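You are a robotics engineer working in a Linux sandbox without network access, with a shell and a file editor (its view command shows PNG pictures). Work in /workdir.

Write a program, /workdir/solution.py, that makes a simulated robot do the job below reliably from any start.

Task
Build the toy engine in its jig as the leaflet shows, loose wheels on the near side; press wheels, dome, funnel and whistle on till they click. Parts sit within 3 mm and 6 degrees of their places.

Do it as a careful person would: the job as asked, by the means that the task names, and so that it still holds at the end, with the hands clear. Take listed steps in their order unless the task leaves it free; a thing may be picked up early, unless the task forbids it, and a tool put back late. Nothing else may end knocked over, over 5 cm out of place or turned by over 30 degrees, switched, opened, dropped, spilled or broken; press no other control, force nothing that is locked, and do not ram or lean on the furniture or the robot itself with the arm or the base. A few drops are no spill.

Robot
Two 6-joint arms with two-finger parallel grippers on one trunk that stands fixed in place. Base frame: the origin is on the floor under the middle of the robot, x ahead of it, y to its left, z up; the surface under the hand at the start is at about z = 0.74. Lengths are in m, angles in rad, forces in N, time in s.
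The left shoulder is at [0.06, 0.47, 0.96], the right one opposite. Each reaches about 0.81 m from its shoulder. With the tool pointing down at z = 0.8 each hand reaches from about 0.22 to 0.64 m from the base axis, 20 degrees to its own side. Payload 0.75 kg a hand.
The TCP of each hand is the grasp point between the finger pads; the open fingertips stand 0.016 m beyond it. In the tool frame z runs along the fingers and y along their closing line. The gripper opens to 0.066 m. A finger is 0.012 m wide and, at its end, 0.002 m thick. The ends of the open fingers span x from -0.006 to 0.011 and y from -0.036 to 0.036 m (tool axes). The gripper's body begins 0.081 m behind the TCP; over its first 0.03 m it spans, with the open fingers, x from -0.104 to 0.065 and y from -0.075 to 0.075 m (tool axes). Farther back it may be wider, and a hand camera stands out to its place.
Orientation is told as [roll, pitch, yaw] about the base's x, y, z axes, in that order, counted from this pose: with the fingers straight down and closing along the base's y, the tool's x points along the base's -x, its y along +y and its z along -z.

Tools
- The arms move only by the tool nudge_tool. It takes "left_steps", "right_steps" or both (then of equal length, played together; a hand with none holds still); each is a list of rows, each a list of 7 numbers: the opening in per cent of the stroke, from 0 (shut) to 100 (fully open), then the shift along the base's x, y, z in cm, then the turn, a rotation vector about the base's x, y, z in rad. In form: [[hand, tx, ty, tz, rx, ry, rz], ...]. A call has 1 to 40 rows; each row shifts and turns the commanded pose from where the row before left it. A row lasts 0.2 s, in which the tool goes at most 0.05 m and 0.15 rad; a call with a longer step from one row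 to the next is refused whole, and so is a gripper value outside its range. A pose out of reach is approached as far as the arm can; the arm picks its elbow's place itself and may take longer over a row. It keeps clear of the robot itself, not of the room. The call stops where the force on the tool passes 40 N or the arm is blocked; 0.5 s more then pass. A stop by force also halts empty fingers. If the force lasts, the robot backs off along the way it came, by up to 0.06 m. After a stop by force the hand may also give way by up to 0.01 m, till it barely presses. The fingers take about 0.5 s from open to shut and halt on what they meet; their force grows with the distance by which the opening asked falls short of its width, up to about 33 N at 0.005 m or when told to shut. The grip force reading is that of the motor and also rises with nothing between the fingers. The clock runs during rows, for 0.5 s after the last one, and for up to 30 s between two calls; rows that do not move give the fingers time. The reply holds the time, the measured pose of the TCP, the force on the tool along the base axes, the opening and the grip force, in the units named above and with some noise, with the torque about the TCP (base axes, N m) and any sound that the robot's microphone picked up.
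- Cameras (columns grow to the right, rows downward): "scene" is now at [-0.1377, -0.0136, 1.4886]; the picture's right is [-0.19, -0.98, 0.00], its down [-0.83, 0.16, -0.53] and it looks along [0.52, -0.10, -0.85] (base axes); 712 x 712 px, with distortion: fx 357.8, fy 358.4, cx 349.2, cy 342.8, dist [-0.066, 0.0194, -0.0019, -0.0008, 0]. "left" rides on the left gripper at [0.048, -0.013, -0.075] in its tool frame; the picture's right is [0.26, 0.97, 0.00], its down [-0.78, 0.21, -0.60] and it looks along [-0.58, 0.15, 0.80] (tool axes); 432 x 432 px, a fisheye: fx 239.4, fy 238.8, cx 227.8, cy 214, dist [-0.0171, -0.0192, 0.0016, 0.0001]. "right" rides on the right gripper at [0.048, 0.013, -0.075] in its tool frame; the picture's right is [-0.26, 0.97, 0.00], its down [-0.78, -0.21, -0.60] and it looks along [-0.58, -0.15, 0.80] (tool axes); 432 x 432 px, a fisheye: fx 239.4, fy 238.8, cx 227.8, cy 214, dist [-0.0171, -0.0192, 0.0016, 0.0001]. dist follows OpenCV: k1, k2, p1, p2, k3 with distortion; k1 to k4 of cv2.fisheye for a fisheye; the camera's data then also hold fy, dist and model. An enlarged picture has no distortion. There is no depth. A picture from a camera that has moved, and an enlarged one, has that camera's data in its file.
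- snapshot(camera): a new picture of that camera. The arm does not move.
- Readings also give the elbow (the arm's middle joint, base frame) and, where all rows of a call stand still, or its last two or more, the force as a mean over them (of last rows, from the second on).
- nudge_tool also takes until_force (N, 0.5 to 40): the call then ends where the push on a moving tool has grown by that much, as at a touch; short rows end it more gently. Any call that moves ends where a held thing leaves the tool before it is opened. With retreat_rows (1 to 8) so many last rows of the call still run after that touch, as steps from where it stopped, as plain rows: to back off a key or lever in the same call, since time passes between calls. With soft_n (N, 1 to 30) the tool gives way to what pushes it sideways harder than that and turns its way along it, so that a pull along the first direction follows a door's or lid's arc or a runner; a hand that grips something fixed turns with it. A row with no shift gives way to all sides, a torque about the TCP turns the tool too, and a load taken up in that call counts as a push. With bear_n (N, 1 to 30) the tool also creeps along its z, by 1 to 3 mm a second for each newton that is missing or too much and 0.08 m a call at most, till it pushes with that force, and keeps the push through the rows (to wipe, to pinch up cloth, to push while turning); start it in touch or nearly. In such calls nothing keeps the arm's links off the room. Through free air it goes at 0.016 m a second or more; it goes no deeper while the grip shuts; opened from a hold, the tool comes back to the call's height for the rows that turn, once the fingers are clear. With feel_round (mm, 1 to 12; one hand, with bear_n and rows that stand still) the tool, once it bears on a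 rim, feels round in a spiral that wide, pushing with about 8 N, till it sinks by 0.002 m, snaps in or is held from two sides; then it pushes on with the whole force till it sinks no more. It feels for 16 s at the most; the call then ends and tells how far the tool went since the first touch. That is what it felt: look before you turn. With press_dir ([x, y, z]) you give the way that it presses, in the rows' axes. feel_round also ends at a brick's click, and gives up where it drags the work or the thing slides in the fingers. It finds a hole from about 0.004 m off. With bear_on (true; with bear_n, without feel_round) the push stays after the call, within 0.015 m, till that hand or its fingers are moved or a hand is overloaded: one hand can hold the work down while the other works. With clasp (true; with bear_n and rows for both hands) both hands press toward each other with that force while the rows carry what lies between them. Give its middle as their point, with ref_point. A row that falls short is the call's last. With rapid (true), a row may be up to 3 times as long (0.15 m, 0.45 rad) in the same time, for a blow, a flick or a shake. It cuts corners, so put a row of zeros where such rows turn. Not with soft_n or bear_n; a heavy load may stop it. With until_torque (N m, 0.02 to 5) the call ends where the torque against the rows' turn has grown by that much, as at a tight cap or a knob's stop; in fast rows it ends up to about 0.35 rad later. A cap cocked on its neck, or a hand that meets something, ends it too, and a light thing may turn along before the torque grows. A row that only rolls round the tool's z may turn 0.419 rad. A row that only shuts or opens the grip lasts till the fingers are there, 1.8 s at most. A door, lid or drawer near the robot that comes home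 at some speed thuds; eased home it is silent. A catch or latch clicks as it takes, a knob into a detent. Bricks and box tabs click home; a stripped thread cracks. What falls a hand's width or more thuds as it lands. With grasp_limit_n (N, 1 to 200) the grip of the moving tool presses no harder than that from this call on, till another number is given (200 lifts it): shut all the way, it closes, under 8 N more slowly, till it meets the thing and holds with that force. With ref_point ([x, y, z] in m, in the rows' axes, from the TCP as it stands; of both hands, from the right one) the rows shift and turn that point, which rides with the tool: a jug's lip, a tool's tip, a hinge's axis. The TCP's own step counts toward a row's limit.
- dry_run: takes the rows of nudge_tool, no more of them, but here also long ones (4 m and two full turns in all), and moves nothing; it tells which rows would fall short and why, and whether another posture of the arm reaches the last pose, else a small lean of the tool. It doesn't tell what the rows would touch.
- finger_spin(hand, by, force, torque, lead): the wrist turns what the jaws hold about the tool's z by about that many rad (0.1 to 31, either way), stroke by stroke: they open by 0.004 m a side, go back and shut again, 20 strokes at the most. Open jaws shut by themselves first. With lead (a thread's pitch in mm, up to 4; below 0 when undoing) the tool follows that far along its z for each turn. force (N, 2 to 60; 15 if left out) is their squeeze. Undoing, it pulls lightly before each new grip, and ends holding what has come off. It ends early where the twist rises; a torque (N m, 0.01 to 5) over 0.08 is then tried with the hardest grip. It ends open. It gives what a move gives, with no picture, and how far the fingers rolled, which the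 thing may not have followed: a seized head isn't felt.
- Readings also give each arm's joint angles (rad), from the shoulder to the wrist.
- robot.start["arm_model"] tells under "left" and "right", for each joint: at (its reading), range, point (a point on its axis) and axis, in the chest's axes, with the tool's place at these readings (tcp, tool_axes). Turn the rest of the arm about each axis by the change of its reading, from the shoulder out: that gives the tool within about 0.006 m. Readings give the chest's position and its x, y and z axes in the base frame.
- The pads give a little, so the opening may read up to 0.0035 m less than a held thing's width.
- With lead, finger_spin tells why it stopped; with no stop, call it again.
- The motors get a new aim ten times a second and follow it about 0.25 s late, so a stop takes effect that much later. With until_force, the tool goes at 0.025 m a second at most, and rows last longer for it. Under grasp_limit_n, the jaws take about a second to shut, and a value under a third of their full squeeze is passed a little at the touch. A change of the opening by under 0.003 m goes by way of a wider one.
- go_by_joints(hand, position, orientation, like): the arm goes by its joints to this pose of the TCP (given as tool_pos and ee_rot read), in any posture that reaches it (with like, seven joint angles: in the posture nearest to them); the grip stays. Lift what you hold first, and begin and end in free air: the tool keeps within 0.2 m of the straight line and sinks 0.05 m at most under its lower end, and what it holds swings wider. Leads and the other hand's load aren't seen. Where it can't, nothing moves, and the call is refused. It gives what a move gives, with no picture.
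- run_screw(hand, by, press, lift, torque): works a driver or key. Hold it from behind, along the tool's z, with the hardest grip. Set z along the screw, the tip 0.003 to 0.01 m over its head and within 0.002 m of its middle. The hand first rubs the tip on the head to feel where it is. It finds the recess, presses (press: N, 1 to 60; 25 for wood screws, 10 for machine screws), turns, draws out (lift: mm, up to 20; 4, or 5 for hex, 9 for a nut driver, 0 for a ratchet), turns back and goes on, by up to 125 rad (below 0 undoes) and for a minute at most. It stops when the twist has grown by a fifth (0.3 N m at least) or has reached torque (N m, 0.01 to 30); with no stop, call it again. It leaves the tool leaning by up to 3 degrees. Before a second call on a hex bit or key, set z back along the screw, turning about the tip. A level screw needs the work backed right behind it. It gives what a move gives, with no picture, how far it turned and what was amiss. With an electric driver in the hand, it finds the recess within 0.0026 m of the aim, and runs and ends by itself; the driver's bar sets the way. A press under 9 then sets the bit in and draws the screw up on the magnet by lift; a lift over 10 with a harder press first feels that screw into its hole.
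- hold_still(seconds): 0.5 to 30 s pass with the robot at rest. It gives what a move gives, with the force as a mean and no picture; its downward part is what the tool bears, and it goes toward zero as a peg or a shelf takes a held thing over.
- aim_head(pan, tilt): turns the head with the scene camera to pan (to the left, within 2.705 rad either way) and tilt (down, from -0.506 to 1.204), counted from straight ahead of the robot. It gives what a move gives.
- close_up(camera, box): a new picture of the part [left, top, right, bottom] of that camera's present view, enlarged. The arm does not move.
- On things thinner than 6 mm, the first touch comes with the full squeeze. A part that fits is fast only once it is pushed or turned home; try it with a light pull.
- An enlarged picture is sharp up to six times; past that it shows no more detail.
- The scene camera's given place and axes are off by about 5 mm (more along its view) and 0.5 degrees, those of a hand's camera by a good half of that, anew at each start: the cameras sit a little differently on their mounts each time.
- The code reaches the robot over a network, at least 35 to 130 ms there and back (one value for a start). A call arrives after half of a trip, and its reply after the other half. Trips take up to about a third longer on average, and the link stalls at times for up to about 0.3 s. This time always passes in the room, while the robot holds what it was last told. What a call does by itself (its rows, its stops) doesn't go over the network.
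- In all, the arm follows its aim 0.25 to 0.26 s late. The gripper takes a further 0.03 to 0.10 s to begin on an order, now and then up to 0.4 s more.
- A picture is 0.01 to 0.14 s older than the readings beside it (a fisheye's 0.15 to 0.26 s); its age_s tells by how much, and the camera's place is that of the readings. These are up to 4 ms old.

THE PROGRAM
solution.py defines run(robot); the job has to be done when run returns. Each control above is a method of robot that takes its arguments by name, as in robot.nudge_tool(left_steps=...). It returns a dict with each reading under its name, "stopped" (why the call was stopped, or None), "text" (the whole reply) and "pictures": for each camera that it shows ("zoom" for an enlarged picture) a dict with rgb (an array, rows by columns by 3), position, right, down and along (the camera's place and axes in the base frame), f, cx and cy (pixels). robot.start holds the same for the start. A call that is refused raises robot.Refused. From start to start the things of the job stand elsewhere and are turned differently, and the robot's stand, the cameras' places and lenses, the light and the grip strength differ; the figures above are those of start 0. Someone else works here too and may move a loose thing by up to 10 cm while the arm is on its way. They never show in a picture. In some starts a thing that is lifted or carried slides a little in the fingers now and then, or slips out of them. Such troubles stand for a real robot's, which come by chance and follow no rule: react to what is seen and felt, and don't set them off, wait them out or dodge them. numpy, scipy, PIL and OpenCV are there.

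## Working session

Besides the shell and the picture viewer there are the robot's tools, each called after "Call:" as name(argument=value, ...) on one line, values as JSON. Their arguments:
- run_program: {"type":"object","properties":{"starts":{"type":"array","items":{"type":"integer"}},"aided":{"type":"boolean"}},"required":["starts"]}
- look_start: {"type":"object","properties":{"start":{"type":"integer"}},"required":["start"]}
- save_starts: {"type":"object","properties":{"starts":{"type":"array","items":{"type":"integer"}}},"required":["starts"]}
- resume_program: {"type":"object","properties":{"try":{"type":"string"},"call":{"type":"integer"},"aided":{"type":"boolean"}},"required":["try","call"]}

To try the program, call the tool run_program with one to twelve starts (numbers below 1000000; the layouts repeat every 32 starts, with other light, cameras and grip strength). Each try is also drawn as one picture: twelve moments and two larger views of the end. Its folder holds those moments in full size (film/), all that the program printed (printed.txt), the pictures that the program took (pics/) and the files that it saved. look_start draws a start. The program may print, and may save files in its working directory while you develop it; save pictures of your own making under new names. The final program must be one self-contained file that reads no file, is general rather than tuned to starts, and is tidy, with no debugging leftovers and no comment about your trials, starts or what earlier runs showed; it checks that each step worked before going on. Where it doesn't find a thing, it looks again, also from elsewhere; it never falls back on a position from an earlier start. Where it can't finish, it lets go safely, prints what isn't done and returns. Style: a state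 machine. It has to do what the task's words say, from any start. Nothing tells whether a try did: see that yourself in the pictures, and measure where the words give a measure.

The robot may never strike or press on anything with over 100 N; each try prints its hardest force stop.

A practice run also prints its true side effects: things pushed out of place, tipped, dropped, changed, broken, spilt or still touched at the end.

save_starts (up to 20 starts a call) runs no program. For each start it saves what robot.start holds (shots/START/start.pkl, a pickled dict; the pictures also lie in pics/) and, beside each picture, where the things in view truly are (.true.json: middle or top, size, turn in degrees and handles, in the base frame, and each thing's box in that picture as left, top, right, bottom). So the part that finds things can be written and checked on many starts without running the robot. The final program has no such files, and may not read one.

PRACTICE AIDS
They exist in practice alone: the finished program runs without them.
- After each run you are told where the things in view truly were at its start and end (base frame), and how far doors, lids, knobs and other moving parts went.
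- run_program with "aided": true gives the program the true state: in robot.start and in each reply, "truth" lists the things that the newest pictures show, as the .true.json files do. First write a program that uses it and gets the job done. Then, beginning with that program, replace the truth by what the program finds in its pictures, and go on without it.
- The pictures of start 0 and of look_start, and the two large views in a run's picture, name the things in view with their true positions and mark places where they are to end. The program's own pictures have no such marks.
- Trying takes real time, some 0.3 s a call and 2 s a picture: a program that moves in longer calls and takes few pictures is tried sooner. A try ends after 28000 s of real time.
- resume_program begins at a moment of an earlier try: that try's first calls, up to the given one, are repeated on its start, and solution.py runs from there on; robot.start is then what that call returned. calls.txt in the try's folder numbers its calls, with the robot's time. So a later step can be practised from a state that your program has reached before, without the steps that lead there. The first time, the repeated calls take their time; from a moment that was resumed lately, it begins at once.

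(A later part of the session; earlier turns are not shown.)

Call:
run_program(starts=[28,29,30,31,33,35,37,38,40,41,44,57], aided=true)

```text
start 28: the program ran to its end; ended at 2434 s after 1876 calls; force stops 0; side effects: none; picture: runs/056_start28/film.png
truly, at the start (base frame, m): wheeled axle middle [0.584, -0.027, 0.773], turned -99.0 degrees; walnut keeper middle [0.477, 0.093, 0.749], turned 143.0 degrees; wheeled axle middle [0.261, 0.288, 0.773], turned -2.0 degrees; walnut keeper middle [0.53, 0.095, 0.749], turned -142.0 degrees; wheeled axle middle [0.654, 0.202, 0.773], turned -28.0 degrees; walnut keeper middle [0.228, 0.05, 0.749], turned -43.0 degrees; yellow buffer beam middle [0.514, -0.142, 0.75], turned 107.0 degrees; yellow buffer beam middle [0.403, 0.314, 0.75], turned 113.0 degrees; walnut footplate middle [0.329, -0.131, 0.745], turned -114.0 degrees; green boiler middle [0.389, -0.581, 0.762], turned -42.0 degrees; black smokebox middle [0.605, -0.561, 0.762], turned -85.0 degrees; blue cab middle [0.426, -0.353, 0.773], turned -147.0 degrees; white cab roof middle [0.583, -0.219, 0.745], turned 11.0 degrees; loose red wheel middle [0.336, 0.097, 0.746], turned -23.0 degrees; loose red wheel middle [0.277, 0.185, 0.746], turned -72.0 degrees; loose red wheel middle [0.563, 0.268, 0.746], turned 22.0 degrees
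truly, at the end (base frame, m): wheeled axle middle [0.431, -0.101, 0.773], turned 90.0 degrees; walnut keeper middle [0.429, -0.153, 0.788], turned 90.0 degrees; wheeled axle middle [0.431, -0.048, 0.773], turned -90.0 degrees; walnut keeper middle [0.43, -0.1, 0.788], turned -90.0 degrees; wheeled axle middle [0.43, -0.153, 0.773], turned -90.0 degrees; walnut keeper middle [0.431, -0.049, 0.788], turned -90.0 degrees; yellow buffer beam middle [0.429, -0.211, 0.788], turned 89.0 degrees; yellow buffer beam middle [0.431, 0.01, 0.788], turned 90.0 degrees; walnut footplate middle [0.43, -0.1, 0.803], turned -90.0 degrees; green boiler middle [0.429, -0.1, 0.83], turned 90.0 degrees; black smokebox middle [0.43, -0.179, 0.83], turned 90.0 degrees; blue cab middle [0.43, -0.023, 0.841], turned 90.0 degrees; white cab roof middle [0.43, -0.023, 0.879], turned 70.0 degrees; loose red wheel middle [0.404, -0.101, 0.773], turned 90.0 degrees; loose red wheel middle [0.404, -0.048, 0.773], turned 90.0 degrees; loose red wheel middle [0.402, -0.152, 0.773], turned 90.0 degrees
Setback: the axle at -52 mm does not show in its place.
Setback: the axle for the wheel at +52 mm does not show.
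Setback: the keeper at +52 mm does not go home.
Setback: the keeper at +52 mm does not go home.
Setback: the keeper at +52 mm does not go home.
The engine is built.

start 29: the program ran to its end; ended at 1781 s after 1426 calls; force stops 0; side effects: none; picture: runs/056_start29/film.png
truly, at the start (base frame, m): wheeled axle middle [0.576, 0.191, 0.773], turned 127.0 degrees; walnut keeper middle [0.44, 0.153, 0.749], turned -175.0 degrees; wheeled axle middle [0.525, -0.079, 0.773], turned 160.0 degrees; walnut keeper middle [0.308, 0.364, 0.749], turned -67.0 degrees; wheeled axle middle [0.32, 0.242, 0.773], turned -131.0 degrees; walnut keeper middle [0.441, 0.424, 0.749], turned -120.0 degrees; yellow buffer beam middle [0.553, 0.058, 0.75], turned -21.0 degrees; yellow buffer beam middle [0.493, 0.088, 0.75], turned -180.0 degrees; walnut footplate middle [0.277, -0.032, 0.745], turned 127.0 degrees; green boiler middle [0.365, -0.352, 0.762], turned -90.0 degrees; black smokebox middle [0.464, -0.446, 0.762], turned 70.0 degrees; blue cab middle [0.567, -0.465, 0.773], turned 65.0 degrees; white cab roof middle [0.459, -0.301, 0.745], turned 171.0 degrees; loose red wheel middle [0.355, 0.142, 0.746], turned 91.0 degrees; loose red wheel middle [0.492, 0.208, 0.746], turned -177.0 degrees; loose red wheel middle [0.421, 0.322, 0.746], turned -129.0 degrees
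truly, at the end (base frame, m): wheeled axle middle [0.43, -0.051, 0.773], turned -90.0 degrees; wheeled axle middle [0.43, -0.102, 0.773], turned -91.0 degrees; wheeled axle middle [0.43, 0.001, 0.773], turned -90.0 degrees; walnut keeper middle [0.43, 0.001, 0.788], turned 90.0 degrees; yellow buffer beam middle [0.43, -0.161, 0.788], turned 90.0 degrees; yellow buffer beam middle [0.429, 0.06, 0.788], turned 91.0 degrees; walnut footplate middle [0.429, -0.051, 0.803], turned 90.0 degrees; green boiler middle [0.429, -0.051, 0.83], turned -90.0 degrees; black smokebox middle [0.43, -0.129, 0.83], turned 91.0 degrees; blue cab middle [0.429, 0.028, 0.841], turned -90.0 degrees; white cab roof middle [0.429, 0.028, 0.879], turned 52.0 degrees; loose red wheel middle [0.403, 0.001, 0.773], turned -90.0 degrees; loose red wheel middle [0.403, -0.102, 0.773], turned -91.0 degrees; loose red wheel middle [0.403, -0.051, 0.773], turned -90.0 degrees; yellow dome middle [0.429, -0.077, 0.864], turned -125.0 degrees; black funnel middle [0.429, -0.129, 0.874], turned -156.0 degrees
Setback: the right arm was stopped: stopped in row 8 (right hand): the held thing left the tool; the commanded pose is now the measured one.
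The engine is built.

start 30: the program ran to its end; ended at 1878 s after 1578 calls; force stops 0; side effects: none; picture: runs/056_start30/film.png
truly, at the start (base frame, m): wheeled axle middle [0.378, 0.164, 0.773], turned 44.0 degrees; walnut keeper middle [0.319, 0.315, 0.749], turned -84.0 degrees; wheeled axle middle [0.447, 0.35, 0.773], turned 55.0 degrees; walnut keeper middle [0.618, 0.215, 0.749], turned 85.0 degrees; wheeled axle middle [0.688, 0.315, 0.773], turned -90.0 degrees; walnut keeper middle [0.358, 0.034, 0.749], turned -27.0 degrees; yellow buffer beam middle [0.391, -0.079, 0.75], turned 7.0 degrees; yellow buffer beam middle [0.282, 0.105, 0.75], turned -62.0 degrees; walnut footplate middle [0.32, -0.136, 0.745], turned -89.0 degrees; green boiler middle [0.575, -0.614, 0.762], turned -55.0 degrees; black smokebox middle [0.575, -0.248, 0.762], turned 9.0 degrees; blue cab middle [0.323, -0.333, 0.773], turned 17.0 degrees; white cab roof middle [0.572, -0.37, 0.745], turned 131.0 degrees; loose red wheel middle [0.64, -0.058, 0.746], turned 13.0 degrees; loose red wheel middle [0.63, 0.139, 0.746], turned -47.0 degrees; loose red wheel middle [0.47, 0.262, 0.746], turned -97.0 degrees
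truly, at the end (base frame, m): wheeled axle middle [0.481, -0.1, 0.773], turned 90.0 degrees; walnut keeper middle [0.48, -0.152, 0.788], turned -90.0 degrees; wheeled axle middle [0.481, -0.049, 0.773], turned -90.0 degrees; walnut keeper middle [0.48, -0.1, 0.788], turned 90.0 degrees; wheeled axle middle [0.479, -0.153, 0.773], turned 91.0 degrees; walnut keeper middle [0.48, -0.048, 0.788], turned 90.0 degrees; yellow buffer beam middle [0.48, -0.211, 0.788], turned 90.0 degrees; yellow buffer beam middle [0.479, 0.01, 0.788], turned 91.0 degrees; walnut footplate middle [0.48, -0.1, 0.803], turned -90.0 degrees; green boiler middle [0.479, -0.101, 0.83], turned -90.0 degrees; black smokebox middle [0.48, -0.178, 0.83], turned 90.0 degrees; blue cab middle [0.48, -0.023, 0.841], turned -90.0 degrees; white cab roof middle [0.479, -0.023, 0.879], turned -123.0 degrees; loose red wheel middle [0.452, -0.153, 0.773], turned 91.0 degrees; loose red wheel middle [0.453, -0.049, 0.773], turned 90.0 degrees; loose red wheel middle [0.453, -0.1, 0.773], turned -90.0 degrees
The engine is built.

start 31: the program ran to its end; ended at 1520 s after 1198 calls; force stops 0; side effects: none; picture: runs/056_start31/film.png
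truly, at the start (base frame, m): wheeled axle middle [0.545, 0.025, 0.773], turned 129.0 degrees; walnut keeper middle [0.584, 0.256, 0.749], turned -39.0 degrees; wheeled axle middle [0.485, 0.244, 0.773], turned -42.0 degrees; walnut keeper middle [0.32, 0.063, 0.749], turned -99.0 degrees; wheeled axle middle [0.513, 0.396, 0.773], turned -118.0 degrees; walnut keeper middle [0.25, 0.385, 0.749], turned -158.0 degrees; yellow buffer beam middle [0.63, 0.026, 0.75], turned -172.0 degrees; yellow buffer beam middle [0.266, -0.001, 0.75], turned 61.0 degrees; walnut footplate middle [0.251, -0.167, 0.745], turned -86.0 degrees; green boiler middle [0.486, -0.458, 0.762], turned -91.0 degrees; black smokebox middle [0.33, -0.43, 0.762], turned 128.0 degrees; blue cab middle [0.629, -0.175, 0.773], turned -135.0 degrees; white cab roof middle [0.358, -0.06, 0.745], turned -12.0 degrees; loose red wheel middle [0.369, 0.131, 0.746], turned 50.0 degrees; loose red wheel middle [0.326, 0.228, 0.746], turned -53.0 degrees; loose red wheel middle [0.371, 0.331, 0.746], turned -17.0 degrees
truly, at the end (base frame, m): wheeled axle middle [0.429, -0.103, 0.773], turned -90.0 degrees; walnut keeper middle [0.43, -0.051, 0.788], turned -90.0 degrees; wheeled axle middle [0.431, -0.051, 0.773], turned 89.0 degrees; walnut keeper middle [0.43, 0.001, 0.788], turned -90.0 degrees; wheeled axle middle [0.432, 0.001, 0.773], turned -90.0 degrees; walnut keeper middle [0.431, -0.102, 0.788], turned -90.0 degrees; yellow buffer beam middle [0.43, -0.161, 0.788], turned 90.0 degrees; yellow buffer beam middle [0.431, 0.06, 0.788], turned 90.0 degrees; walnut footplate middle [0.251, -0.167, 0.745], turned -86.0 degrees; green boiler middle [0.486, -0.458, 0.762], turned -91.0 degrees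; black smokebox middle [0.33, -0.43, 0.762], turned 128.0 degrees; blue cab middle [0.629, -0.175, 0.773], turned -135.0 degrees; white cab roof middle [0.57, 0.377, 0.745], turned 2.0 degrees; loose red wheel middle [0.402, -0.103, 0.773], turned -90.0 degrees; loose red wheel middle [0.404, 0.001, 0.773], turned -90.0 degrees; loose red wheel middle [0.403, -0.051, 0.773], turned 89.0 degrees
Setback: something holds the right hand up.
Setback: something holds the right hand up.
Setback: something holds the right hand up.
Setback: something holds the right hand up.
Setback: something holds the right hand up.
Setback: something holds the right hand up.
Setback: something holds the right hand up.
Setback: something holds the right hand up.
Setback: something holds the right hand up.
Not done: the footplate at +0 mm, the boiler at +0 mm, the smokebox at -78 mm, the cab at +78 mm, the roof at +78 mm, the dome at -26 mm, the funnel at -78 mm, the whistle at +78 mm

start 33: the program ran to its end; ended at 2594 s after 1376 calls; force stops 0; side effects: none; picture: runs/056_start33/film.png
truly, at the start (base frame, m): wheeled axle middle [0.618, -0.066, 0.773], turned 66.0 degrees; walnut keeper middle [0.584, 0.23, 0.749], turned -10.0 degrees; wheeled axle middle [0.42, 0.122, 0.773], turned -171.0 degrees; walnut keeper middle [0.441, 0.432, 0.749], turned -87.0 degrees; wheeled axle middle [0.446, 0.507, 0.773], turned -6.0 degrees; walnut keeper middle [0.529, 0.46, 0.749], turned -53.0 degrees; yellow buffer beam middle [0.588, 0.051, 0.75], turned 180.0 degrees; yellow buffer beam middle [0.441, 0.275, 0.75], turned -49.0 degrees; walnut footplate middle [0.42, -0.047, 0.745], turned -96.0 degrees; green boiler middle [0.626, -0.235, 0.762], turned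 77.0 degrees; black smokebox middle [0.428, -0.427, 0.762], turned 47.0 degrees; blue cab middle [0.465, -0.223, 0.773], turned -142.0 degrees; white cab roof middle [0.732, -0.426, 0.745], turned -164.0 degrees; loose red wheel middle [0.65, 0.076, 0.746], turned 140.0 degrees; loose red wheel middle [0.633, 0.339, 0.746], turned -63.0 degrees; loose red wheel middle [0.52, 0.303, 0.746], turned -105.0 degrees
truly, at the end (base frame, m): wheeled axle middle [0.529, -0.052, 0.774], turned 108.0 degrees; walnut keeper middle [0.584, 0.23, 0.749], turned -10.0 degrees; wheeled axle middle [0.533, 0.0, 0.773], turned 91.0 degrees; walnut keeper middle [0.441, 0.432, 0.749], turned -87.0 degrees; wheeled axle middle [0.532, 0.052, 0.773], turned -90.0 degrees; walnut keeper middle [0.529, 0.46, 0.749], turned -53.0 degrees; yellow buffer beam middle [0.315, -0.057, 0.75], turned 151.0 degrees; yellow buffer beam middle [0.441, 0.275, 0.75], turned -49.0 degrees; walnut footplate middle [0.42, -0.045, 0.745], turned -96.0 degrees; green boiler middle [0.626, -0.235, 0.762], turned 77.0 degrees; black smokebox middle [0.428, -0.427, 0.762], turned 47.0 degrees; blue cab middle [0.465, -0.223, 0.773], turned -142.0 degrees; white cab roof middle [0.732, -0.426, 0.745], turned -164.0 degrees; loose red wheel middle [0.729, 0.081, 0.746], turned 129.0 degrees; loose red wheel middle [0.503, 0.052, 0.772], turned -88.0 degrees; loose red wheel middle [0.503, 0.0, 0.773], turned -89.0 degrees
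Setback: the wheel is not where it was.
Setback: there is no way to fit the wheel at -52 mm.
Setback: there is no way to fit the wheel at -52 mm.
Setback: there is no way to fit the wheel at -52 mm.
Setback: there is no way to fit the wheel at -52 mm.
Setback: there is no way to fit the wheel at -52 mm.
Setback: there is no way to fit the wheel at -52 mm.
Setback: there is no way to fit the wheel at -52 mm.
Setback: there is no way to fit the wheel at -52 mm.
Setback: there is no way to fit the wheel at -52 mm.
Not done: the axle at +52 mm, the axle at +0 mm, the axle at -52 mm, the wheel at +0 mm, the wheel at +52 mm, the wheel at -52 mm, the keeper at +52 mm, the keeper at +0 mm, the keeper at -52 mm, the buffer beam at +110 mm, the buffer beam at -110 mm, the footplate at +0 mm, the boiler at +0 mm, the smokebox at -78 mm, the cab at +78 mm, the roof at +78 mm, the dome at -26 mm, the funnel at -78 mm, the whistle at +78 mm

start 35: the program ran to its end; ended at 1997 s after 1506 calls; force stops 0; side effects: none; picture: runs/056_start35/film.png
truly, at the start (base frame, m): wheeled axle middle [0.474, -0.064, 0.773], turned -92.0 degrees; walnut keeper middle [0.401, 0.236, 0.749], turned -92.0 degrees; wheeled axle middle [0.663, 0.063, 0.773], turned 164.0 degrees; walnut keeper middle [0.52, 0.338, 0.749], turned 54.0 degrees; wheeled axle middle [0.725, 0.318, 0.773], turned 26.0 degrees; walnut keeper middle [0.447, 0.276, 0.749], turned 84.0 degrees; yellow buffer beam middle [0.396, -0.152, 0.75], turned -74.0 degrees; yellow buffer beam middle [0.607, -0.051, 0.75], turned -98.0 degrees; walnut footplate middle [0.386, 0.065, 0.745], turned -85.0 degrees; green boiler middle [0.389, -0.515, 0.762], turned 146.0 degrees; black smokebox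 middle [0.355, -0.24, 0.762], turned 165.0 degrees; blue cab middle [0.725, -0.317, 0.773], turned -34.0 degrees; white cab roof middle [0.459, -0.294, 0.745], turned 137.0 degrees; loose red wheel middle [0.597, 0.165, 0.746], turned -96.0 degrees; loose red wheel middle [0.518, 0.249, 0.746], turned 102.0 degrees; loose red wheel middle [0.513, 0.417, 0.746], turned 174.0 degrees
truly, at the end (base frame, m): wheeled axle middle [0.53, 0.003, 0.773], turned 90.0 degrees; wheeled axle middle [0.53, -0.101, 0.773], turned 90.0 degrees; wheeled axle middle [0.528, -0.049, 0.773], turned -90.0 degrees; yellow buffer beam middle [0.529, 0.061, 0.788], turned 90.0 degrees; yellow buffer beam middle [0.53, -0.159, 0.788], turned -90.0 degrees; walnut footplate middle [0.529, -0.049, 0.803], turned -90.0 degrees; green boiler middle [0.529, -0.049, 0.83], turned 90.0 degrees; black smokebox middle [0.529, -0.127, 0.83], turned 90.0 degrees; blue cab middle [0.53, 0.028, 0.841], turned -90.0 degrees; white cab roof middle [0.53, 0.029, 0.879], turned 32.0 degrees; loose red wheel middle [0.503, -0.101, 0.773], turned -90.0 degrees; loose red wheel middle [0.503, 0.003, 0.773], turned 90.0 degrees; loose red wheel middle [0.501, -0.049, 0.773], turned -90.0 degrees; yellow dome middle [0.529, -0.075, 0.864], turned -68.0 degrees; black funnel middle [0.529, -0.127, 0.874], turned -128.0 degrees; red whistle middle [0.529, 0.029, 0.898], turned 113.0 degrees
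Setback: something holds the right hand up.
The engine is built.

start 37: the program ran to its end; ended at 1704 s after 1379 calls; force stops 0; side effects: none; picture: runs/056_start37/film.png
truly, at the start (base frame, m): wheeled axle middle [0.279, 0.414, 0.773], turned -28.0 degrees; walnut keeper middle [0.596, 0.196, 0.749], turned 84.0 degrees; wheeled axle middle [0.232, 0.303, 0.773], turned -97.0 degrees; walnut keeper middle [0.347, 0.292, 0.749], turned 25.0 degrees; wheeled axle middle [0.498, 0.183, 0.773], turned 42.0 degrees; walnut keeper middle [0.247, 0.163, 0.749], turned -153.0 degrees; yellow buffer beam middle [0.595, 0.28, 0.75], turned 6.0 degrees; yellow buffer beam middle [0.255, 0.096, 0.75], turned -30.0 degrees; walnut footplate middle [0.34, 0.071, 0.745], turned -83.0 degrees; green boiler middle [0.58, -0.105, 0.762], turned -90.0 degrees; black smokebox middle [0.313, -0.253, 0.762], turned -66.0 degrees; blue cab middle [0.429, -0.333, 0.773], turned -97.0 degrees; white cab roof middle [0.565, 0.076, 0.745], turned 39.0 degrees; loose red wheel middle [0.422, 0.28, 0.746], turned -44.0 degrees; loose red wheel middle [0.397, 0.362, 0.746], turned 59.0 degrees; loose red wheel middle [0.257, 0.495, 0.746], turned 179.0 degrees
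truly, at the end (base frame, m): wheeled axle middle [0.431, 0.103, 0.773], turned -90.0 degrees; wheeled axle middle [0.431, 0.051, 0.773], turned -90.0 degrees; wheeled axle middle [0.431, -0.001, 0.773], turned -90.0 degrees; yellow buffer beam middle [0.43, 0.162, 0.788], turned -90.0 degrees; yellow buffer beam middle [0.43, -0.06, 0.788], turned 89.0 degrees; walnut footplate middle [0.43, 0.051, 0.803], turned 90.0 degrees; green boiler middle [0.43, 0.051, 0.83], turned -90.0 degrees; black smokebox middle [0.43, -0.028, 0.83], turned -90.0 degrees; blue cab middle [0.43, 0.129, 0.841], turned -90.0 degrees; white cab roof middle [0.43, 0.128, 0.879], turned 107.0 degrees; loose red wheel middle [0.404, -0.001, 0.773], turned -90.0 degrees; loose red wheel middle [0.404, 0.051, 0.773], turned 90.0 degrees; loose red wheel middle [0.404, 0.103, 0.773], turned 90.0 degrees; yellow dome middle [0.43, 0.025, 0.865], turned 58.0 degrees; black funnel middle [0.43, -0.027, 0.874], turned -61.0 degrees; red whistle middle [0.43, 0.129, 0.9], turned 7.0 degrees
Setback: the left arm was stopped: stopped in row 8 (left hand): the held thing left the tool; the commanded pose is now the measured one.
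The engine is built.

start 38: the program ran to its end; ended at 2048 s after 1595 calls; force stops 0; side effects: none; picture: runs/056_start38/film.png
truly, at the start (base frame, m): wheeled axle middle [0.302, 0.237, 0.773], turned -76.0 degrees; walnut keeper middle [0.685, 0.181, 0.749], turned 32.0 degrees; wheeled axle middle [0.583, 0.126, 0.773], turned -52.0 degrees; walnut keeper middle [0.388, 0.213, 0.749], turned -30.0 degrees; wheeled axle middle [0.328, 0.138, 0.773], turned 20.0 degrees; walnut keeper middle [0.608, 0.448, 0.749], turned 61.0 degrees; yellow buffer beam middle [0.556, -0.009, 0.75], turned 178.0 degrees; yellow buffer beam middle [0.323, 0.411, 0.75], turned 131.0 degrees; walnut footplate middle [0.365, -0.047, 0.745], turned 96.0 degrees; green boiler middle [0.647, -0.032, 0.762], turned -85.0 degrees; black smokebox middle [0.405, -0.452, 0.762], turned -114.0 degrees; blue cab middle [0.573, -0.369, 0.773], turned -25.0 degrees; white cab roof middle [0.618, -0.233, 0.745], turned 37.0 degrees; loose red wheel middle [0.578, 0.28, 0.746], turned -18.0 degrees; loose red wheel middle [0.491, 0.355, 0.746], turned 29.0 degrees; loose red wheel middle [0.348, 0.309, 0.746], turned -122.0 degrees
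truly, at the end (base frame, m): wheeled axle middle [0.482, 0.053, 0.773], turned -90.0 degrees; wheeled axle middle [0.481, -0.052, 0.773], turned -90.0 degrees; wheeled axle middle [0.48, 0.001, 0.773], turned 91.0 degrees; yellow buffer beam middle [0.48, -0.11, 0.788], turned -90.0 degrees; yellow buffer beam middle [0.481, 0.111, 0.788], turned -90.0 degrees; walnut footplate middle [0.48, 0.001, 0.803], turned 90.0 degrees; green boiler middle [0.48, 0.001, 0.83], turned -90.0 degrees; black smokebox middle [0.48, -0.077, 0.83], turned 91.0 degrees; blue cab middle [0.48, 0.079, 0.841], turned -180.0 degrees; white cab roof middle [0.48, 0.079, 0.879], turned 127.0 degrees; loose red wheel middle [0.453, -0.052, 0.773], turned -90.0 degrees; loose red wheel middle [0.454, 0.053, 0.773], turned 90.0 degrees; loose red wheel middle [0.452, 0.0, 0.773], turned -89.0 degrees; yellow dome middle [0.48, -0.025, 0.864], turned -78.0 degrees; black funnel middle [0.48, -0.077, 0.874], turned 127.0 degrees; red whistle middle [0.48, 0.079, 0.898], turned -8.0 degrees
Setback: the wheel at +0 mm has missed its axle.
Setback: something holds the right hand up.
The engine is built.

start 40: the program ran to its end; ended at 1326 s after 590 calls; force stops 0; side effects: none; picture: runs/056_start40/film.png
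truly, at the start (base frame, m): wheeled axle middle [0.541, 0.361, 0.773], turned 130.0 degrees; walnut keeper middle [0.523, 0.16, 0.749], turned 174.0 degrees; wheeled axle middle [0.402, 0.193, 0.773], turned 144.0 degrees; walnut keeper middle [0.232, 0.18, 0.749], turned 56.0 degrees; wheeled axle middle [0.249, 0.266, 0.773], turned -94.0 degrees; walnut keeper middle [0.347, 0.094, 0.749], turned 30.0 degrees; yellow buffer beam middle [0.458, -0.01, 0.75], turned -178.0 degrees; yellow buffer beam middle [0.578, 0.09, 0.75], turned -24.0 degrees; walnut footplate middle [0.311, -0.09, 0.745], turned -103.0 degrees; green boiler middle [0.554, -0.256, 0.762], turned -102.0 degrees; black smokebox middle [0.492, -0.514, 0.762], turned 109.0 degrees; blue cab middle [0.316, -0.393, 0.773], turned 43.0 degrees; white cab roof middle [0.361, -0.278, 0.745], turned 152.0 degrees; loose red wheel middle [0.567, 0.005, 0.746], turned -154.0 degrees; loose red wheel middle [0.581, 0.269, 0.746], turned -10.0 degrees; loose red wheel middle [0.361, 0.287, 0.746], turned -33.0 degrees
truly, at the end (base frame, m): wheeled axle middle [0.541, 0.361, 0.773], turned 130.0 degrees; walnut keeper middle [0.523, 0.16, 0.749], turned 174.0 degrees; wheeled axle middle [0.428, -0.051, 0.773], turned -90.0 degrees; walnut keeper middle [0.232, 0.18, 0.749], turned 56.0 degrees; wheeled axle middle [0.428, 0.0, 0.774], turned -89.0 degrees; walnut keeper middle [0.347, 0.094, 0.749], turned 30.0 degrees; yellow buffer beam middle [0.465, -0.107, 0.75], turned 163.0 degrees; yellow buffer beam middle [0.578, 0.09, 0.75], turned -24.0 degrees; walnut footplate middle [0.314, -0.091, 0.745], turned -103.0 degrees; green boiler middle [0.554, -0.256, 0.762], turned -102.0 degrees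; black smokebox middle [0.492, -0.514, 0.762], turned 109.0 degrees; blue cab middle [0.316, -0.393, 0.773], turned 43.0 degrees; white cab roof middle [0.361, -0.278, 0.745], turned 152.0 degrees; loose red wheel middle [0.567, 0.005, 0.746], turned -154.0 degrees; loose red wheel middle [0.581, 0.269, 0.746], turned -10.0 degrees; loose red wheel middle [0.361, 0.287, 0.746], turned -33.0 degrees
Setback: there is no way to fit the axle at -52 mm.
Setback: there is no way to fit the axle at -52 mm.
Setback: there is no way to fit the axle at -52 mm.
Setback: there is no way to fit the axle at -52 mm.
Setback: there is no way to fit the axle at -52 mm.
Setback: there is no way to fit the axle at -52 mm.
Setback: there is no way to fit the axle at -52 mm.
Setback: there is no way to fit the axle at -52 mm.
Setback: there is no way to fit the axle at -52 mm.
Not done: the axle at +52 mm, the axle at +0 mm, the axle at -52 mm, the wheel at +0 mm, the wheel at +52 mm, the wheel at -52 mm, the keeper at +52 mm, the keeper at +0 mm, the keeper at -52 mm, the buffer beam at +110 mm, the buffer beam at -110 mm, the footplate at +0 mm, the boiler at +0 mm, the smokebox at -78 mm, the cab at +78 mm, the roof at +78 mm, the dome at -26 mm, the funnel at -78 mm, the whistle at +78 mm

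start 41: the program ran to its end; ended at 2222 s after 1865 calls; force stops 0; side effects: none; picture: runs/056_start41/film.png
truly, at the start (base frame, m): wheeled axle middle [0.5, -0.075, 0.773], turned 104.0 degrees; walnut keeper middle [0.231, 0.092, 0.749], turned 104.0 degrees; wheeled axle middle [0.265, 0.292, 0.773], turned -165.0 degrees; walnut keeper middle [0.453, 0.183, 0.749], turned 105.0 degrees; wheeled axle middle [0.447, 0.402, 0.773], turned 13.0 degrees; walnut keeper middle [0.498, 0.236, 0.749], turned -51.0 degrees; yellow buffer beam middle [0.291, 0.199, 0.75], turned -139.0 degrees; yellow buffer beam middle [0.355, 0.423, 0.75], turned 75.0 degrees; walnut footplate middle [0.278, -0.145, 0.745], turned -91.0 degrees; green boiler middle [0.568, -0.319, 0.762], turned 9.0 degrees; black smokebox middle [0.252, -0.37, 0.762], turned -126.0 degrees; blue cab middle [0.493, -0.45, 0.773], turned 51.0 degrees; white cab roof middle [0.352, -0.315, 0.745], turned -87.0 degrees; loose red wheel middle [0.494, 0.076, 0.746], turned -79.0 degrees; loose red wheel middle [0.301, 0.108, 0.746], turned -118.0 degrees; loose red wheel middle [0.339, 0.302, 0.746], turned 137.0 degrees
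truly, at the end (base frame, m): wheeled axle middle [0.429, -0.099, 0.773], turned -90.0 degrees; walnut keeper middle [0.432, -0.047, 0.788], turned -90.0 degrees; wheeled axle middle [0.431, -0.047, 0.773], turned -90.0 degrees; walnut keeper middle [0.43, -0.099, 0.788], turned 90.0 degrees; wheeled axle middle [0.431, -0.151, 0.773], turned 90.0 degrees; yellow buffer beam middle [0.43, 0.011, 0.788], turned -91.0 degrees; yellow buffer beam middle [0.431, -0.21, 0.788], turned 90.0 degrees; walnut footplate middle [0.431, -0.099, 0.803], turned -90.0 degrees; green boiler middle [0.43, -0.1, 0.83], turned 90.0 degrees; black smokebox middle [0.43, -0.177, 0.83], turned 90.0 degrees; blue cab middle [0.429, -0.022, 0.841], turned 0.0 degrees; white cab roof middle [0.43, -0.021, 0.879], turned 164.0 degrees; loose red wheel middle [0.403, -0.151, 0.773], turned -90.0 degrees; loose red wheel middle [0.402, -0.099, 0.773], turned -90.0 degrees; loose red wheel middle [0.404, -0.047, 0.773], turned 90.0 degrees; yellow dome middle [0.43, -0.125, 0.864], turned 165.0 degrees
Setback: the keeper at +0 mm does not go home.
Setback: the keeper at +0 mm does not go home.
Setback: the keeper at +0 mm does not go home.
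Setback: the keeper at +0 mm does not go home.
Setback: the keeper at +0 mm does not go home.
Setback: the keeper at +0 mm does not go home.
The engine is built.

start 44: the program ran to its end; ended at 2204 s after 1624 calls; force stops 0; side effects: none; picture: runs/056_start44/film.png
truly, at the start (base frame, m): wheeled axle middle [0.621, 0.169, 0.773], turned -80.0 degrees; walnut keeper middle [0.499, 0.413, 0.749], turned -71.0 degrees; wheeled axle middle [0.342, 0.418, 0.773], turned 74.0 degrees; walnut keeper middle [0.271, 0.151, 0.749], turned 58.0 degrees; wheeled axle middle [0.448, 0.204, 0.773], turned -106.0 degrees; walnut keeper middle [0.563, 0.102, 0.749], turned -98.0 degrees; yellow buffer beam middle [0.552, 0.268, 0.75], turned -63.0 degrees; yellow buffer beam middle [0.412, 0.126, 0.75], turned 9.0 degrees; walnut footplate middle [0.35, -0.018, 0.745], turned -90.0 degrees; green boiler middle [0.608, -0.149, 0.762], turned 91.0 degrees; black smokebox middle [0.33, -0.189, 0.762], turned 10.0 degrees; blue cab middle [0.556, -0.35, 0.773], turned -122.0 degrees; white cab roof middle [0.312, -0.304, 0.745], turned -129.0 degrees; loose red wheel middle [0.361, 0.191, 0.746], turned 86.0 degrees; loose red wheel middle [0.372, 0.273, 0.746], turned -30.0 degrees; loose red wheel middle [0.294, 0.218, 0.746], turned -70.0 degrees
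truly, at the end (base frame, m): wheeled axle middle [0.481, -0.052, 0.773], turned -90.0 degrees; wheeled axle middle [0.48, 0.053, 0.773], turned 90.0 degrees; wheeled axle middle [0.481, 0.0, 0.773], turned -90.0 degrees; yellow buffer beam middle [0.481, 0.111, 0.788], turned -90.0 degrees; yellow buffer beam middle [0.479, -0.11, 0.788], turned -90.0 degrees; walnut footplate middle [0.48, 0.0, 0.803], turned -90.0 degrees; green boiler middle [0.48, 0.0, 0.83], turned 90.0 degrees; black smokebox middle [0.479, -0.077, 0.83], turned -90.0 degrees; blue cab middle [0.481, 0.079, 0.841], turned 91.0 degrees; white cab roof middle [0.481, 0.079, 0.879], turned 95.0 degrees; loose red wheel middle [0.454, -0.052, 0.773], turned 90.0 degrees; loose red wheel middle [0.453, 0.0, 0.773], turned -90.0 degrees; loose red wheel middle [0.452, 0.053, 0.773], turned -90.0 degrees; yellow dome middle [0.48, -0.026, 0.864], turned 35.0 degrees; black funnel middle [0.48, -0.078, 0.875], turned -176.0 degrees; red whistle middle [0.48, 0.078, 0.898], turned 46.0 degrees
The engine is built.

start 57: the program ran to its end; ended at 1948 s after 1405 calls; force stops 0; side effects: none; picture: runs/056_start57/film.png
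truly, at the start (base frame, m): wheeled axle middle [0.33, 0.227, 0.773], turned -16.0 degrees; walnut keeper middle [0.399, 0.067, 0.749], turned -78.0 degrees; wheeled axle middle [0.605, 0.403, 0.773], turned -93.0 degrees; walnut keeper middle [0.318, 0.134, 0.749], turned 59.0 degrees; wheeled axle middle [0.409, 0.289, 0.773], turned 173.0 degrees; walnut keeper middle [0.35, 0.387, 0.749], turned -77.0 degrees; yellow buffer beam middle [0.564, 0.06, 0.75], turned 85.0 degrees; yellow buffer beam middle [0.334, 0.301, 0.75], turned 144.0 degrees; walnut footplate middle [0.342, -0.112, 0.745], turned 39.0 degrees; green boiler middle [0.587, -0.206, 0.762], turned -53.0 degrees; black smokebox middle [0.475, -0.426, 0.762], turned -105.0 degrees; blue cab middle [0.455, -0.279, 0.773], turned -132.0 degrees; white cab roof middle [0.572, -0.021, 0.745], turned -47.0 degrees; loose red wheel middle [0.624, 0.289, 0.746], turned 79.0 degrees; loose red wheel middle [0.498, 0.436, 0.746], turned 63.0 degrees; loose red wheel middle [0.355, 0.466, 0.746], turned -146.0 degrees
truly, at the end (base frame, m): wheeled axle middle [0.48, -0.001, 0.773], turned -90.0 degrees; wheeled axle middle [0.48, -0.053, 0.773], turned 90.0 degrees; wheeled axle middle [0.482, 0.051, 0.773], turned 90.0 degrees; yellow buffer beam middle [0.481, -0.111, 0.788], turned 90.0 degrees; yellow buffer beam middle [0.481, 0.109, 0.788], turned -90.0 degrees; walnut footplate middle [0.481, -0.001, 0.803], turned 90.0 degrees; green boiler middle [0.481, -0.001, 0.83], turned 90.0 degrees; black smokebox middle [0.481, -0.079, 0.83], turned -90.0 degrees; blue cab middle [0.481, 0.077, 0.841], turned 0.0 degrees; white cab roof middle [0.607, 0.016, 0.745], turned -45.0 degrees; loose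 red wheel middle [0.452, -0.053, 0.773], turned -90.0 degrees; loose red wheel middle [0.454, 0.051, 0.773], turned 90.0 degrees; loose red wheel middle [0.453, -0.001, 0.773], turned -90.0 degrees; yellow dome middle [0.401, -0.386, 0.752], turned -8.0 degrees; black funnel middle [0.289, -0.257, 0.762], turned 127.0 degrees; red whistle middle [0.541, 0.35, 0.754], turned 101.0 degrees
Setback: there is no way to fit the roof at +78 mm.
Setback: there is no way to fit the roof at +78 mm.
Setback: there is no way to fit the roof at +78 mm.
Setback: there is no way to fit the roof at +78 mm.
Setback: there is no way to fit the roof at +78 mm.
Setback: there is no way to fit the roof at +78 mm.
Setback: there is no way to fit the roof at +78 mm.
Setback: there is no way to fit the roof at +78 mm.
Setback: there is no way to fit the roof at +78 mm.
Not done: the roof at +78 mm, the dome at -26 mm, the funnel at -78 mm, the whistle at +78 mm
```

```bash
cd /workdir; f(){ grep -n "TROUBLE" -B$2 -A$3 -m$4 runs/056_start$1/o.txt | sed 's/  */ /g; s/\[ /[/g; s/^[0-9]*[-:]//' | cut -c1-150; }; echo 31; f 31 12 8 2; grep -c . tmp/mc1.txt tmp/mc2.txt; grep -h HARD tmp/mc?.txt | wc -l; grep -h NOPLAN tmp/mc?.txt | cut -c1-200
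```

```text
31
1290 adv False n 4 end -1.5 miss [-0.5 -1.1 -0.9 -6.4 5.3 -6.5] lag [-0.6 1.4 4.1]
1292 gap 66.0 -> 66.1
1293 INSPECT call 1032 real 1179
1293 TRUE the buffer beam at -110 mm [(array([-6., -7., 0.]), 0, 90.0)]
1294 engine v168 0.92/195 [0.9 -0.1 -0. ]
1294 locate buffer beam v168 0.82/73 True [-0.1 -0.5 0. 0. 0. 0. ]
1294 PLAN s1034 [the footplate at +0 mm] footplate at [257. -161.] right lean 36>36 w 58.0 cost 4.7+1.3 FIT 5s
1294 PICK call 1034 real 1187
1303 locate footplate v169 0.99/167 True [1.1 1.5 1.2 0. -0. -2.1]
1305 #1040 nudge_tool right hand out of reach, approached as far as the arm can: row 2 (row 2: the arm would meet the robot's body; short by 0.002 m a
1306 locate footplate v170 1.00/168 True [0.1 0.1 -0.3 -0. 0. 0.7]
1307 #1043 nudge_tool right hand out of reach, approached as far as the arm can: row 1 (row 1: the arm would meet the robot's body; short by 0.015 m a
1307 TROUBLE something holds the right hand up
1307 RECOVER call 1043 real 1194
1308 SURVEY call 1044 real 1194
1315 survey missing [] fallen []
1315 PLAN s1053 [the footplate at +0 mm] footplate at [258. -159.] right lean 30>30 w 58.0 cost 4.5+0.9 FIT 3s
1315 PICK call 1053 real 1214
1329 locate footplate v178 0.99/177 True [-0.8 -0.4 -0.1 0. 0. -1.3]
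1332 locate footplate v179 0.99/182 True [0.4 0.5 0.1 -0. 0. 0.9]
1333 #1062 nudge_tool right hand out of reach, approached as far as the arm can: row 1 (row 1: the arm would meet the robot's body; short by 0.007 m a
1333 TROUBLE something holds the right hand up
1333 RECOVER call 1062 real 1224
1333 SURVEY call 1063 real 1224
1341 survey missing [] fallen []
1341 PLAN s1072 [the footplate at +0 mm] footplate at [258. -159.] right lean 36>36 w 58.0 cost 4.3+1.3 FIT 4s
1341 PICK call 1072 real 1243
1355 locate footplate v187 0.99/166 True [0.2 -0.2 0.1 0. -0. -0.5]
1357 #1078 nudge_tool right hand out of reach, approached as far as the arm can: row 4 (row 4: the arm would meet the robot's body; short by 0.001 m a
1358 locate footplate v188 1.00/172 True [0.3 -0. -0. 0. -0. -0.4]
tmp/mc1.txt:300
tmp/mc2.txt:394
32
HARD 0 [ 0.48 -0.2 ] footplate [178.  60.] 73s the footplate at +0 mm NOPLAN [at [ 0.66 -0.14] picks 0/0 fits 118/3]
HARD 27 [0.47 0.01] footplate [-236. -225.] 1390s the footplate at +0 mm NOPLAN [at [ 0.24 -0.22] picks 128/0 fits 172/3]; the roof at +78 mm NOPLAN [at [ 0.56 -0.02] picks 13/0 fits 23/3]
HARD 27 [0.47 0.01] footplate [-236. -329.] 809s the footplate at +0 mm NOPLAN [at [ 0.23 -0.32] picks 91/0 fits 172/3]; the roof at +78 mm NOPLAN [at [ 0.56 -0.02] picks 13/0 fits 23/3]
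```

```bash
cd /workdir; for s in 33 40 57; do echo == $s; grep -E "PLAN|TROUBLE|RAKE|examine|survey|search" runs/056_start$s/o.txt | sed 's/  */ /g; s/\[ /[/g' | cut -c1-150 | awk '/no way/{n++} n<2' | tail -22; done
```

```text
== 33
 646 PLAN s326 [the axle at +0 mm] axle at [422. 117.] left lean 45>45 w 8.0 cost 1.0+1.2 FIT 1s
 735 PLAN s414 [the axle at -52 mm] axle at [618. -74.] right lean 54>36 w 8.0 cost 1.7+0.9 FIT 1s
 838 PLAN s512 [the wheel at +0 mm] wheel at [525. 297.] left lean 36>54 w 44.0 cost 0.7+2.0 FIT 1s
 900 PLAN s570 [the wheel at +52 mm] wheel at [640. 332.] left lean 36>55 w 44.0 cost 0.7+2.6 FIT 0s
 975 examine footplate True
 975 TROUBLE there is no way to fit the wheel at -52 mm
 991 examine the wheel at +0 mm True
1006 examine the wheel at +52 mm True
1020 examine the axle at -52 mm True
1029 survey missing ['wheel'] fallen []
1041 search v160 []
1047 search v161 []
1061 search v162 []
1067 search v163 []
1084 search v164 []
1090 search v165 []
1095 search v166 []
1109 search v167 []
1116 search v168 []
1131 search v169 []
1158 examine the wheel at -52 mm False
1174 examine footplate True
== 40
 8 survey missing ['buffer beam'] fallen []
 161 search v24 []
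 167 search v25 []
 182 search v26 []
 188 search v27 []
 204 search v28 [('buffer beam', array([461., -10., 750.]))]
 250 examine buffer beam True
 279 RAKE call 122 real 447
 330 examine buffer beam True
 339 survey missing [] fallen []
 339 PLAN s163 [the axle at +52 mm] axle at [253. 265.] left lean 45>45 w 8.0 cost 1.0+1.2 FIT 159s
 423 PLAN s214 [the axle at +0 mm] axle at [405. 194.] left lean 45>45 w 8.0 cost 1.0+1.2 FIT 2s
 531 examine footplate True
 547 examine axle True
 562 examine buffer beam True
 562 TROUBLE there is no way to fit the axle at -52 mm
 567 examine the axle at +0 mm True
 578 examine the axle at +52 mm True
 585 survey missing [] fallen []
 626 examine footplate True
 642 examine axle True
 657 examine buffer beam True
== 57
 386 PLAN s187 [the axle at +52 mm] axle at [412. 299.] left lean 45>45 w 8.0 cost 1.0+1.2 FIT 11s
 518 PLAN s315 [the axle at +0 mm] axle at [402. 238.] left lean 45>45 w 8.0 cost 1.0+1.2 FIT 2s
 583 PLAN s372 [the axle at -52 mm] axle at [611. 414.] left lean 54>39 w 8.0 cost 1.4+1.0 FIT 1s
 646 PLAN s422 [the wheel at +0 mm] whistle at [428. 28.] left lean 12>12 w 19.6 cost 0.1+0.1 to [542. 354.] 4s
 682 PLAN s448 [the wheel at +0 mm] wheel at [358. 480.] left lean 36>54 w 44.0 cost 0.6+2.0 FIT 3s
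 744 PLAN s509 [the wheel at +52 mm] wheel at [502. 449.] left lean 36>55 w 44.0 cost 0.6+3.3 FIT 2s
 808 PLAN s566 [the wheel at -52 mm] footplate at [345. -106.] right lean 12>12 w 58.0 cost 0.1+0.2 to [662. -446.] 1s
 855 PLAN s594 [the wheel at -52 mm] wheel at [629. 299.] left lean 36>54 w 44.0 cost 0.7+3.9 FIT 1s
1164 PLAN s811 [the keeper at +52 mm] keeper at [352. 399.] left lean 24>24 w 14.8 cost 0.4+2.3 FIT 5s
1218 PLAN s848 [the keeper at +0 mm] keeper at [400. 73.] left lean 24>24 w 14.8 cost 0.5+2.3 FIT 4s
1290 PLAN s912 [the keeper at -52 mm] keeper at [318. 142.] right lean 24>24 w 39.6 cost 0.7+1.3 FIT 1s
1348 PLAN s952 [the buffer beam at +110 mm] buffer beam at [336. 312.] left lean 30>30 w 58.0 cost 0.4+0.5 FIT 0s
1412 PLAN s1002 [the buffer beam at -110 mm] buffer beam at [262. -71.] right lean 0>0 w 58.0 cost 0.1+0.0 FIT 0s
1470 PLAN s1044 [the footplate at +0 mm] footplate at [663. -447.] right lean 24>24 w 58.0 cost 0.5+0.6 FIT 2s
1545 PLAN s1105 [the boiler at +0 mm] boiler at [589. -204.] right lean 24>24 w 50.0 cost 1.2+0.9 FIT 0s
1607 PLAN s1157 [the smokebox at -78 mm] smokebox at [474. -427.] right lean 12>12 w 50.0 cost 0.1+0.1 FIT 0s
1665 PLAN s1206 [the cab at +78 mm] cab at [456. -278.] right lean 0>0 w 52.0 cost 0.0+0.0 to [322. 29.] 1s
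1700 PLAN s1233 [the cab at +78 mm] cab at [324. 30.] left lean 12>12 w 52.0 cost 0.1+0.2 FIT 0s
1777 examine roof True
1777 TROUBLE there is no way to fit the roof at +78 mm
1785 survey missing [] fallen []
1797 examine roof True
```

```bash
cd /workdir; ls; wc -l src/*; ls runs | tail -30
```

```text
dev
pics
runs
shots
solution.py
src
start0
tmp
    90 src/a_math.py
   160 src/b_shape.py
   190 src/c_parts.py
   288 src/d_vision.py
   322 src/e_arm.py
   217 src/f_world.py
   497 src/g_plan.py
   214 src/h_eyes.py
   482 src/i_hands.py
   167 src/j_job.py
  2627 total
054_start15
054_start2
054_start4
054_start7
054_start8
054_start9
055_start16
055_start17
055_start18
055_start19
055_start20
055_start21
055_start22
055_start23
055_start24
055_start25
055_start26
055_start27
056_start28
056_start29
056_start30
056_start31
056_start33
056_start35
056_start37
056_start38
056_start40
056_start41
056_start44
056_start57
```

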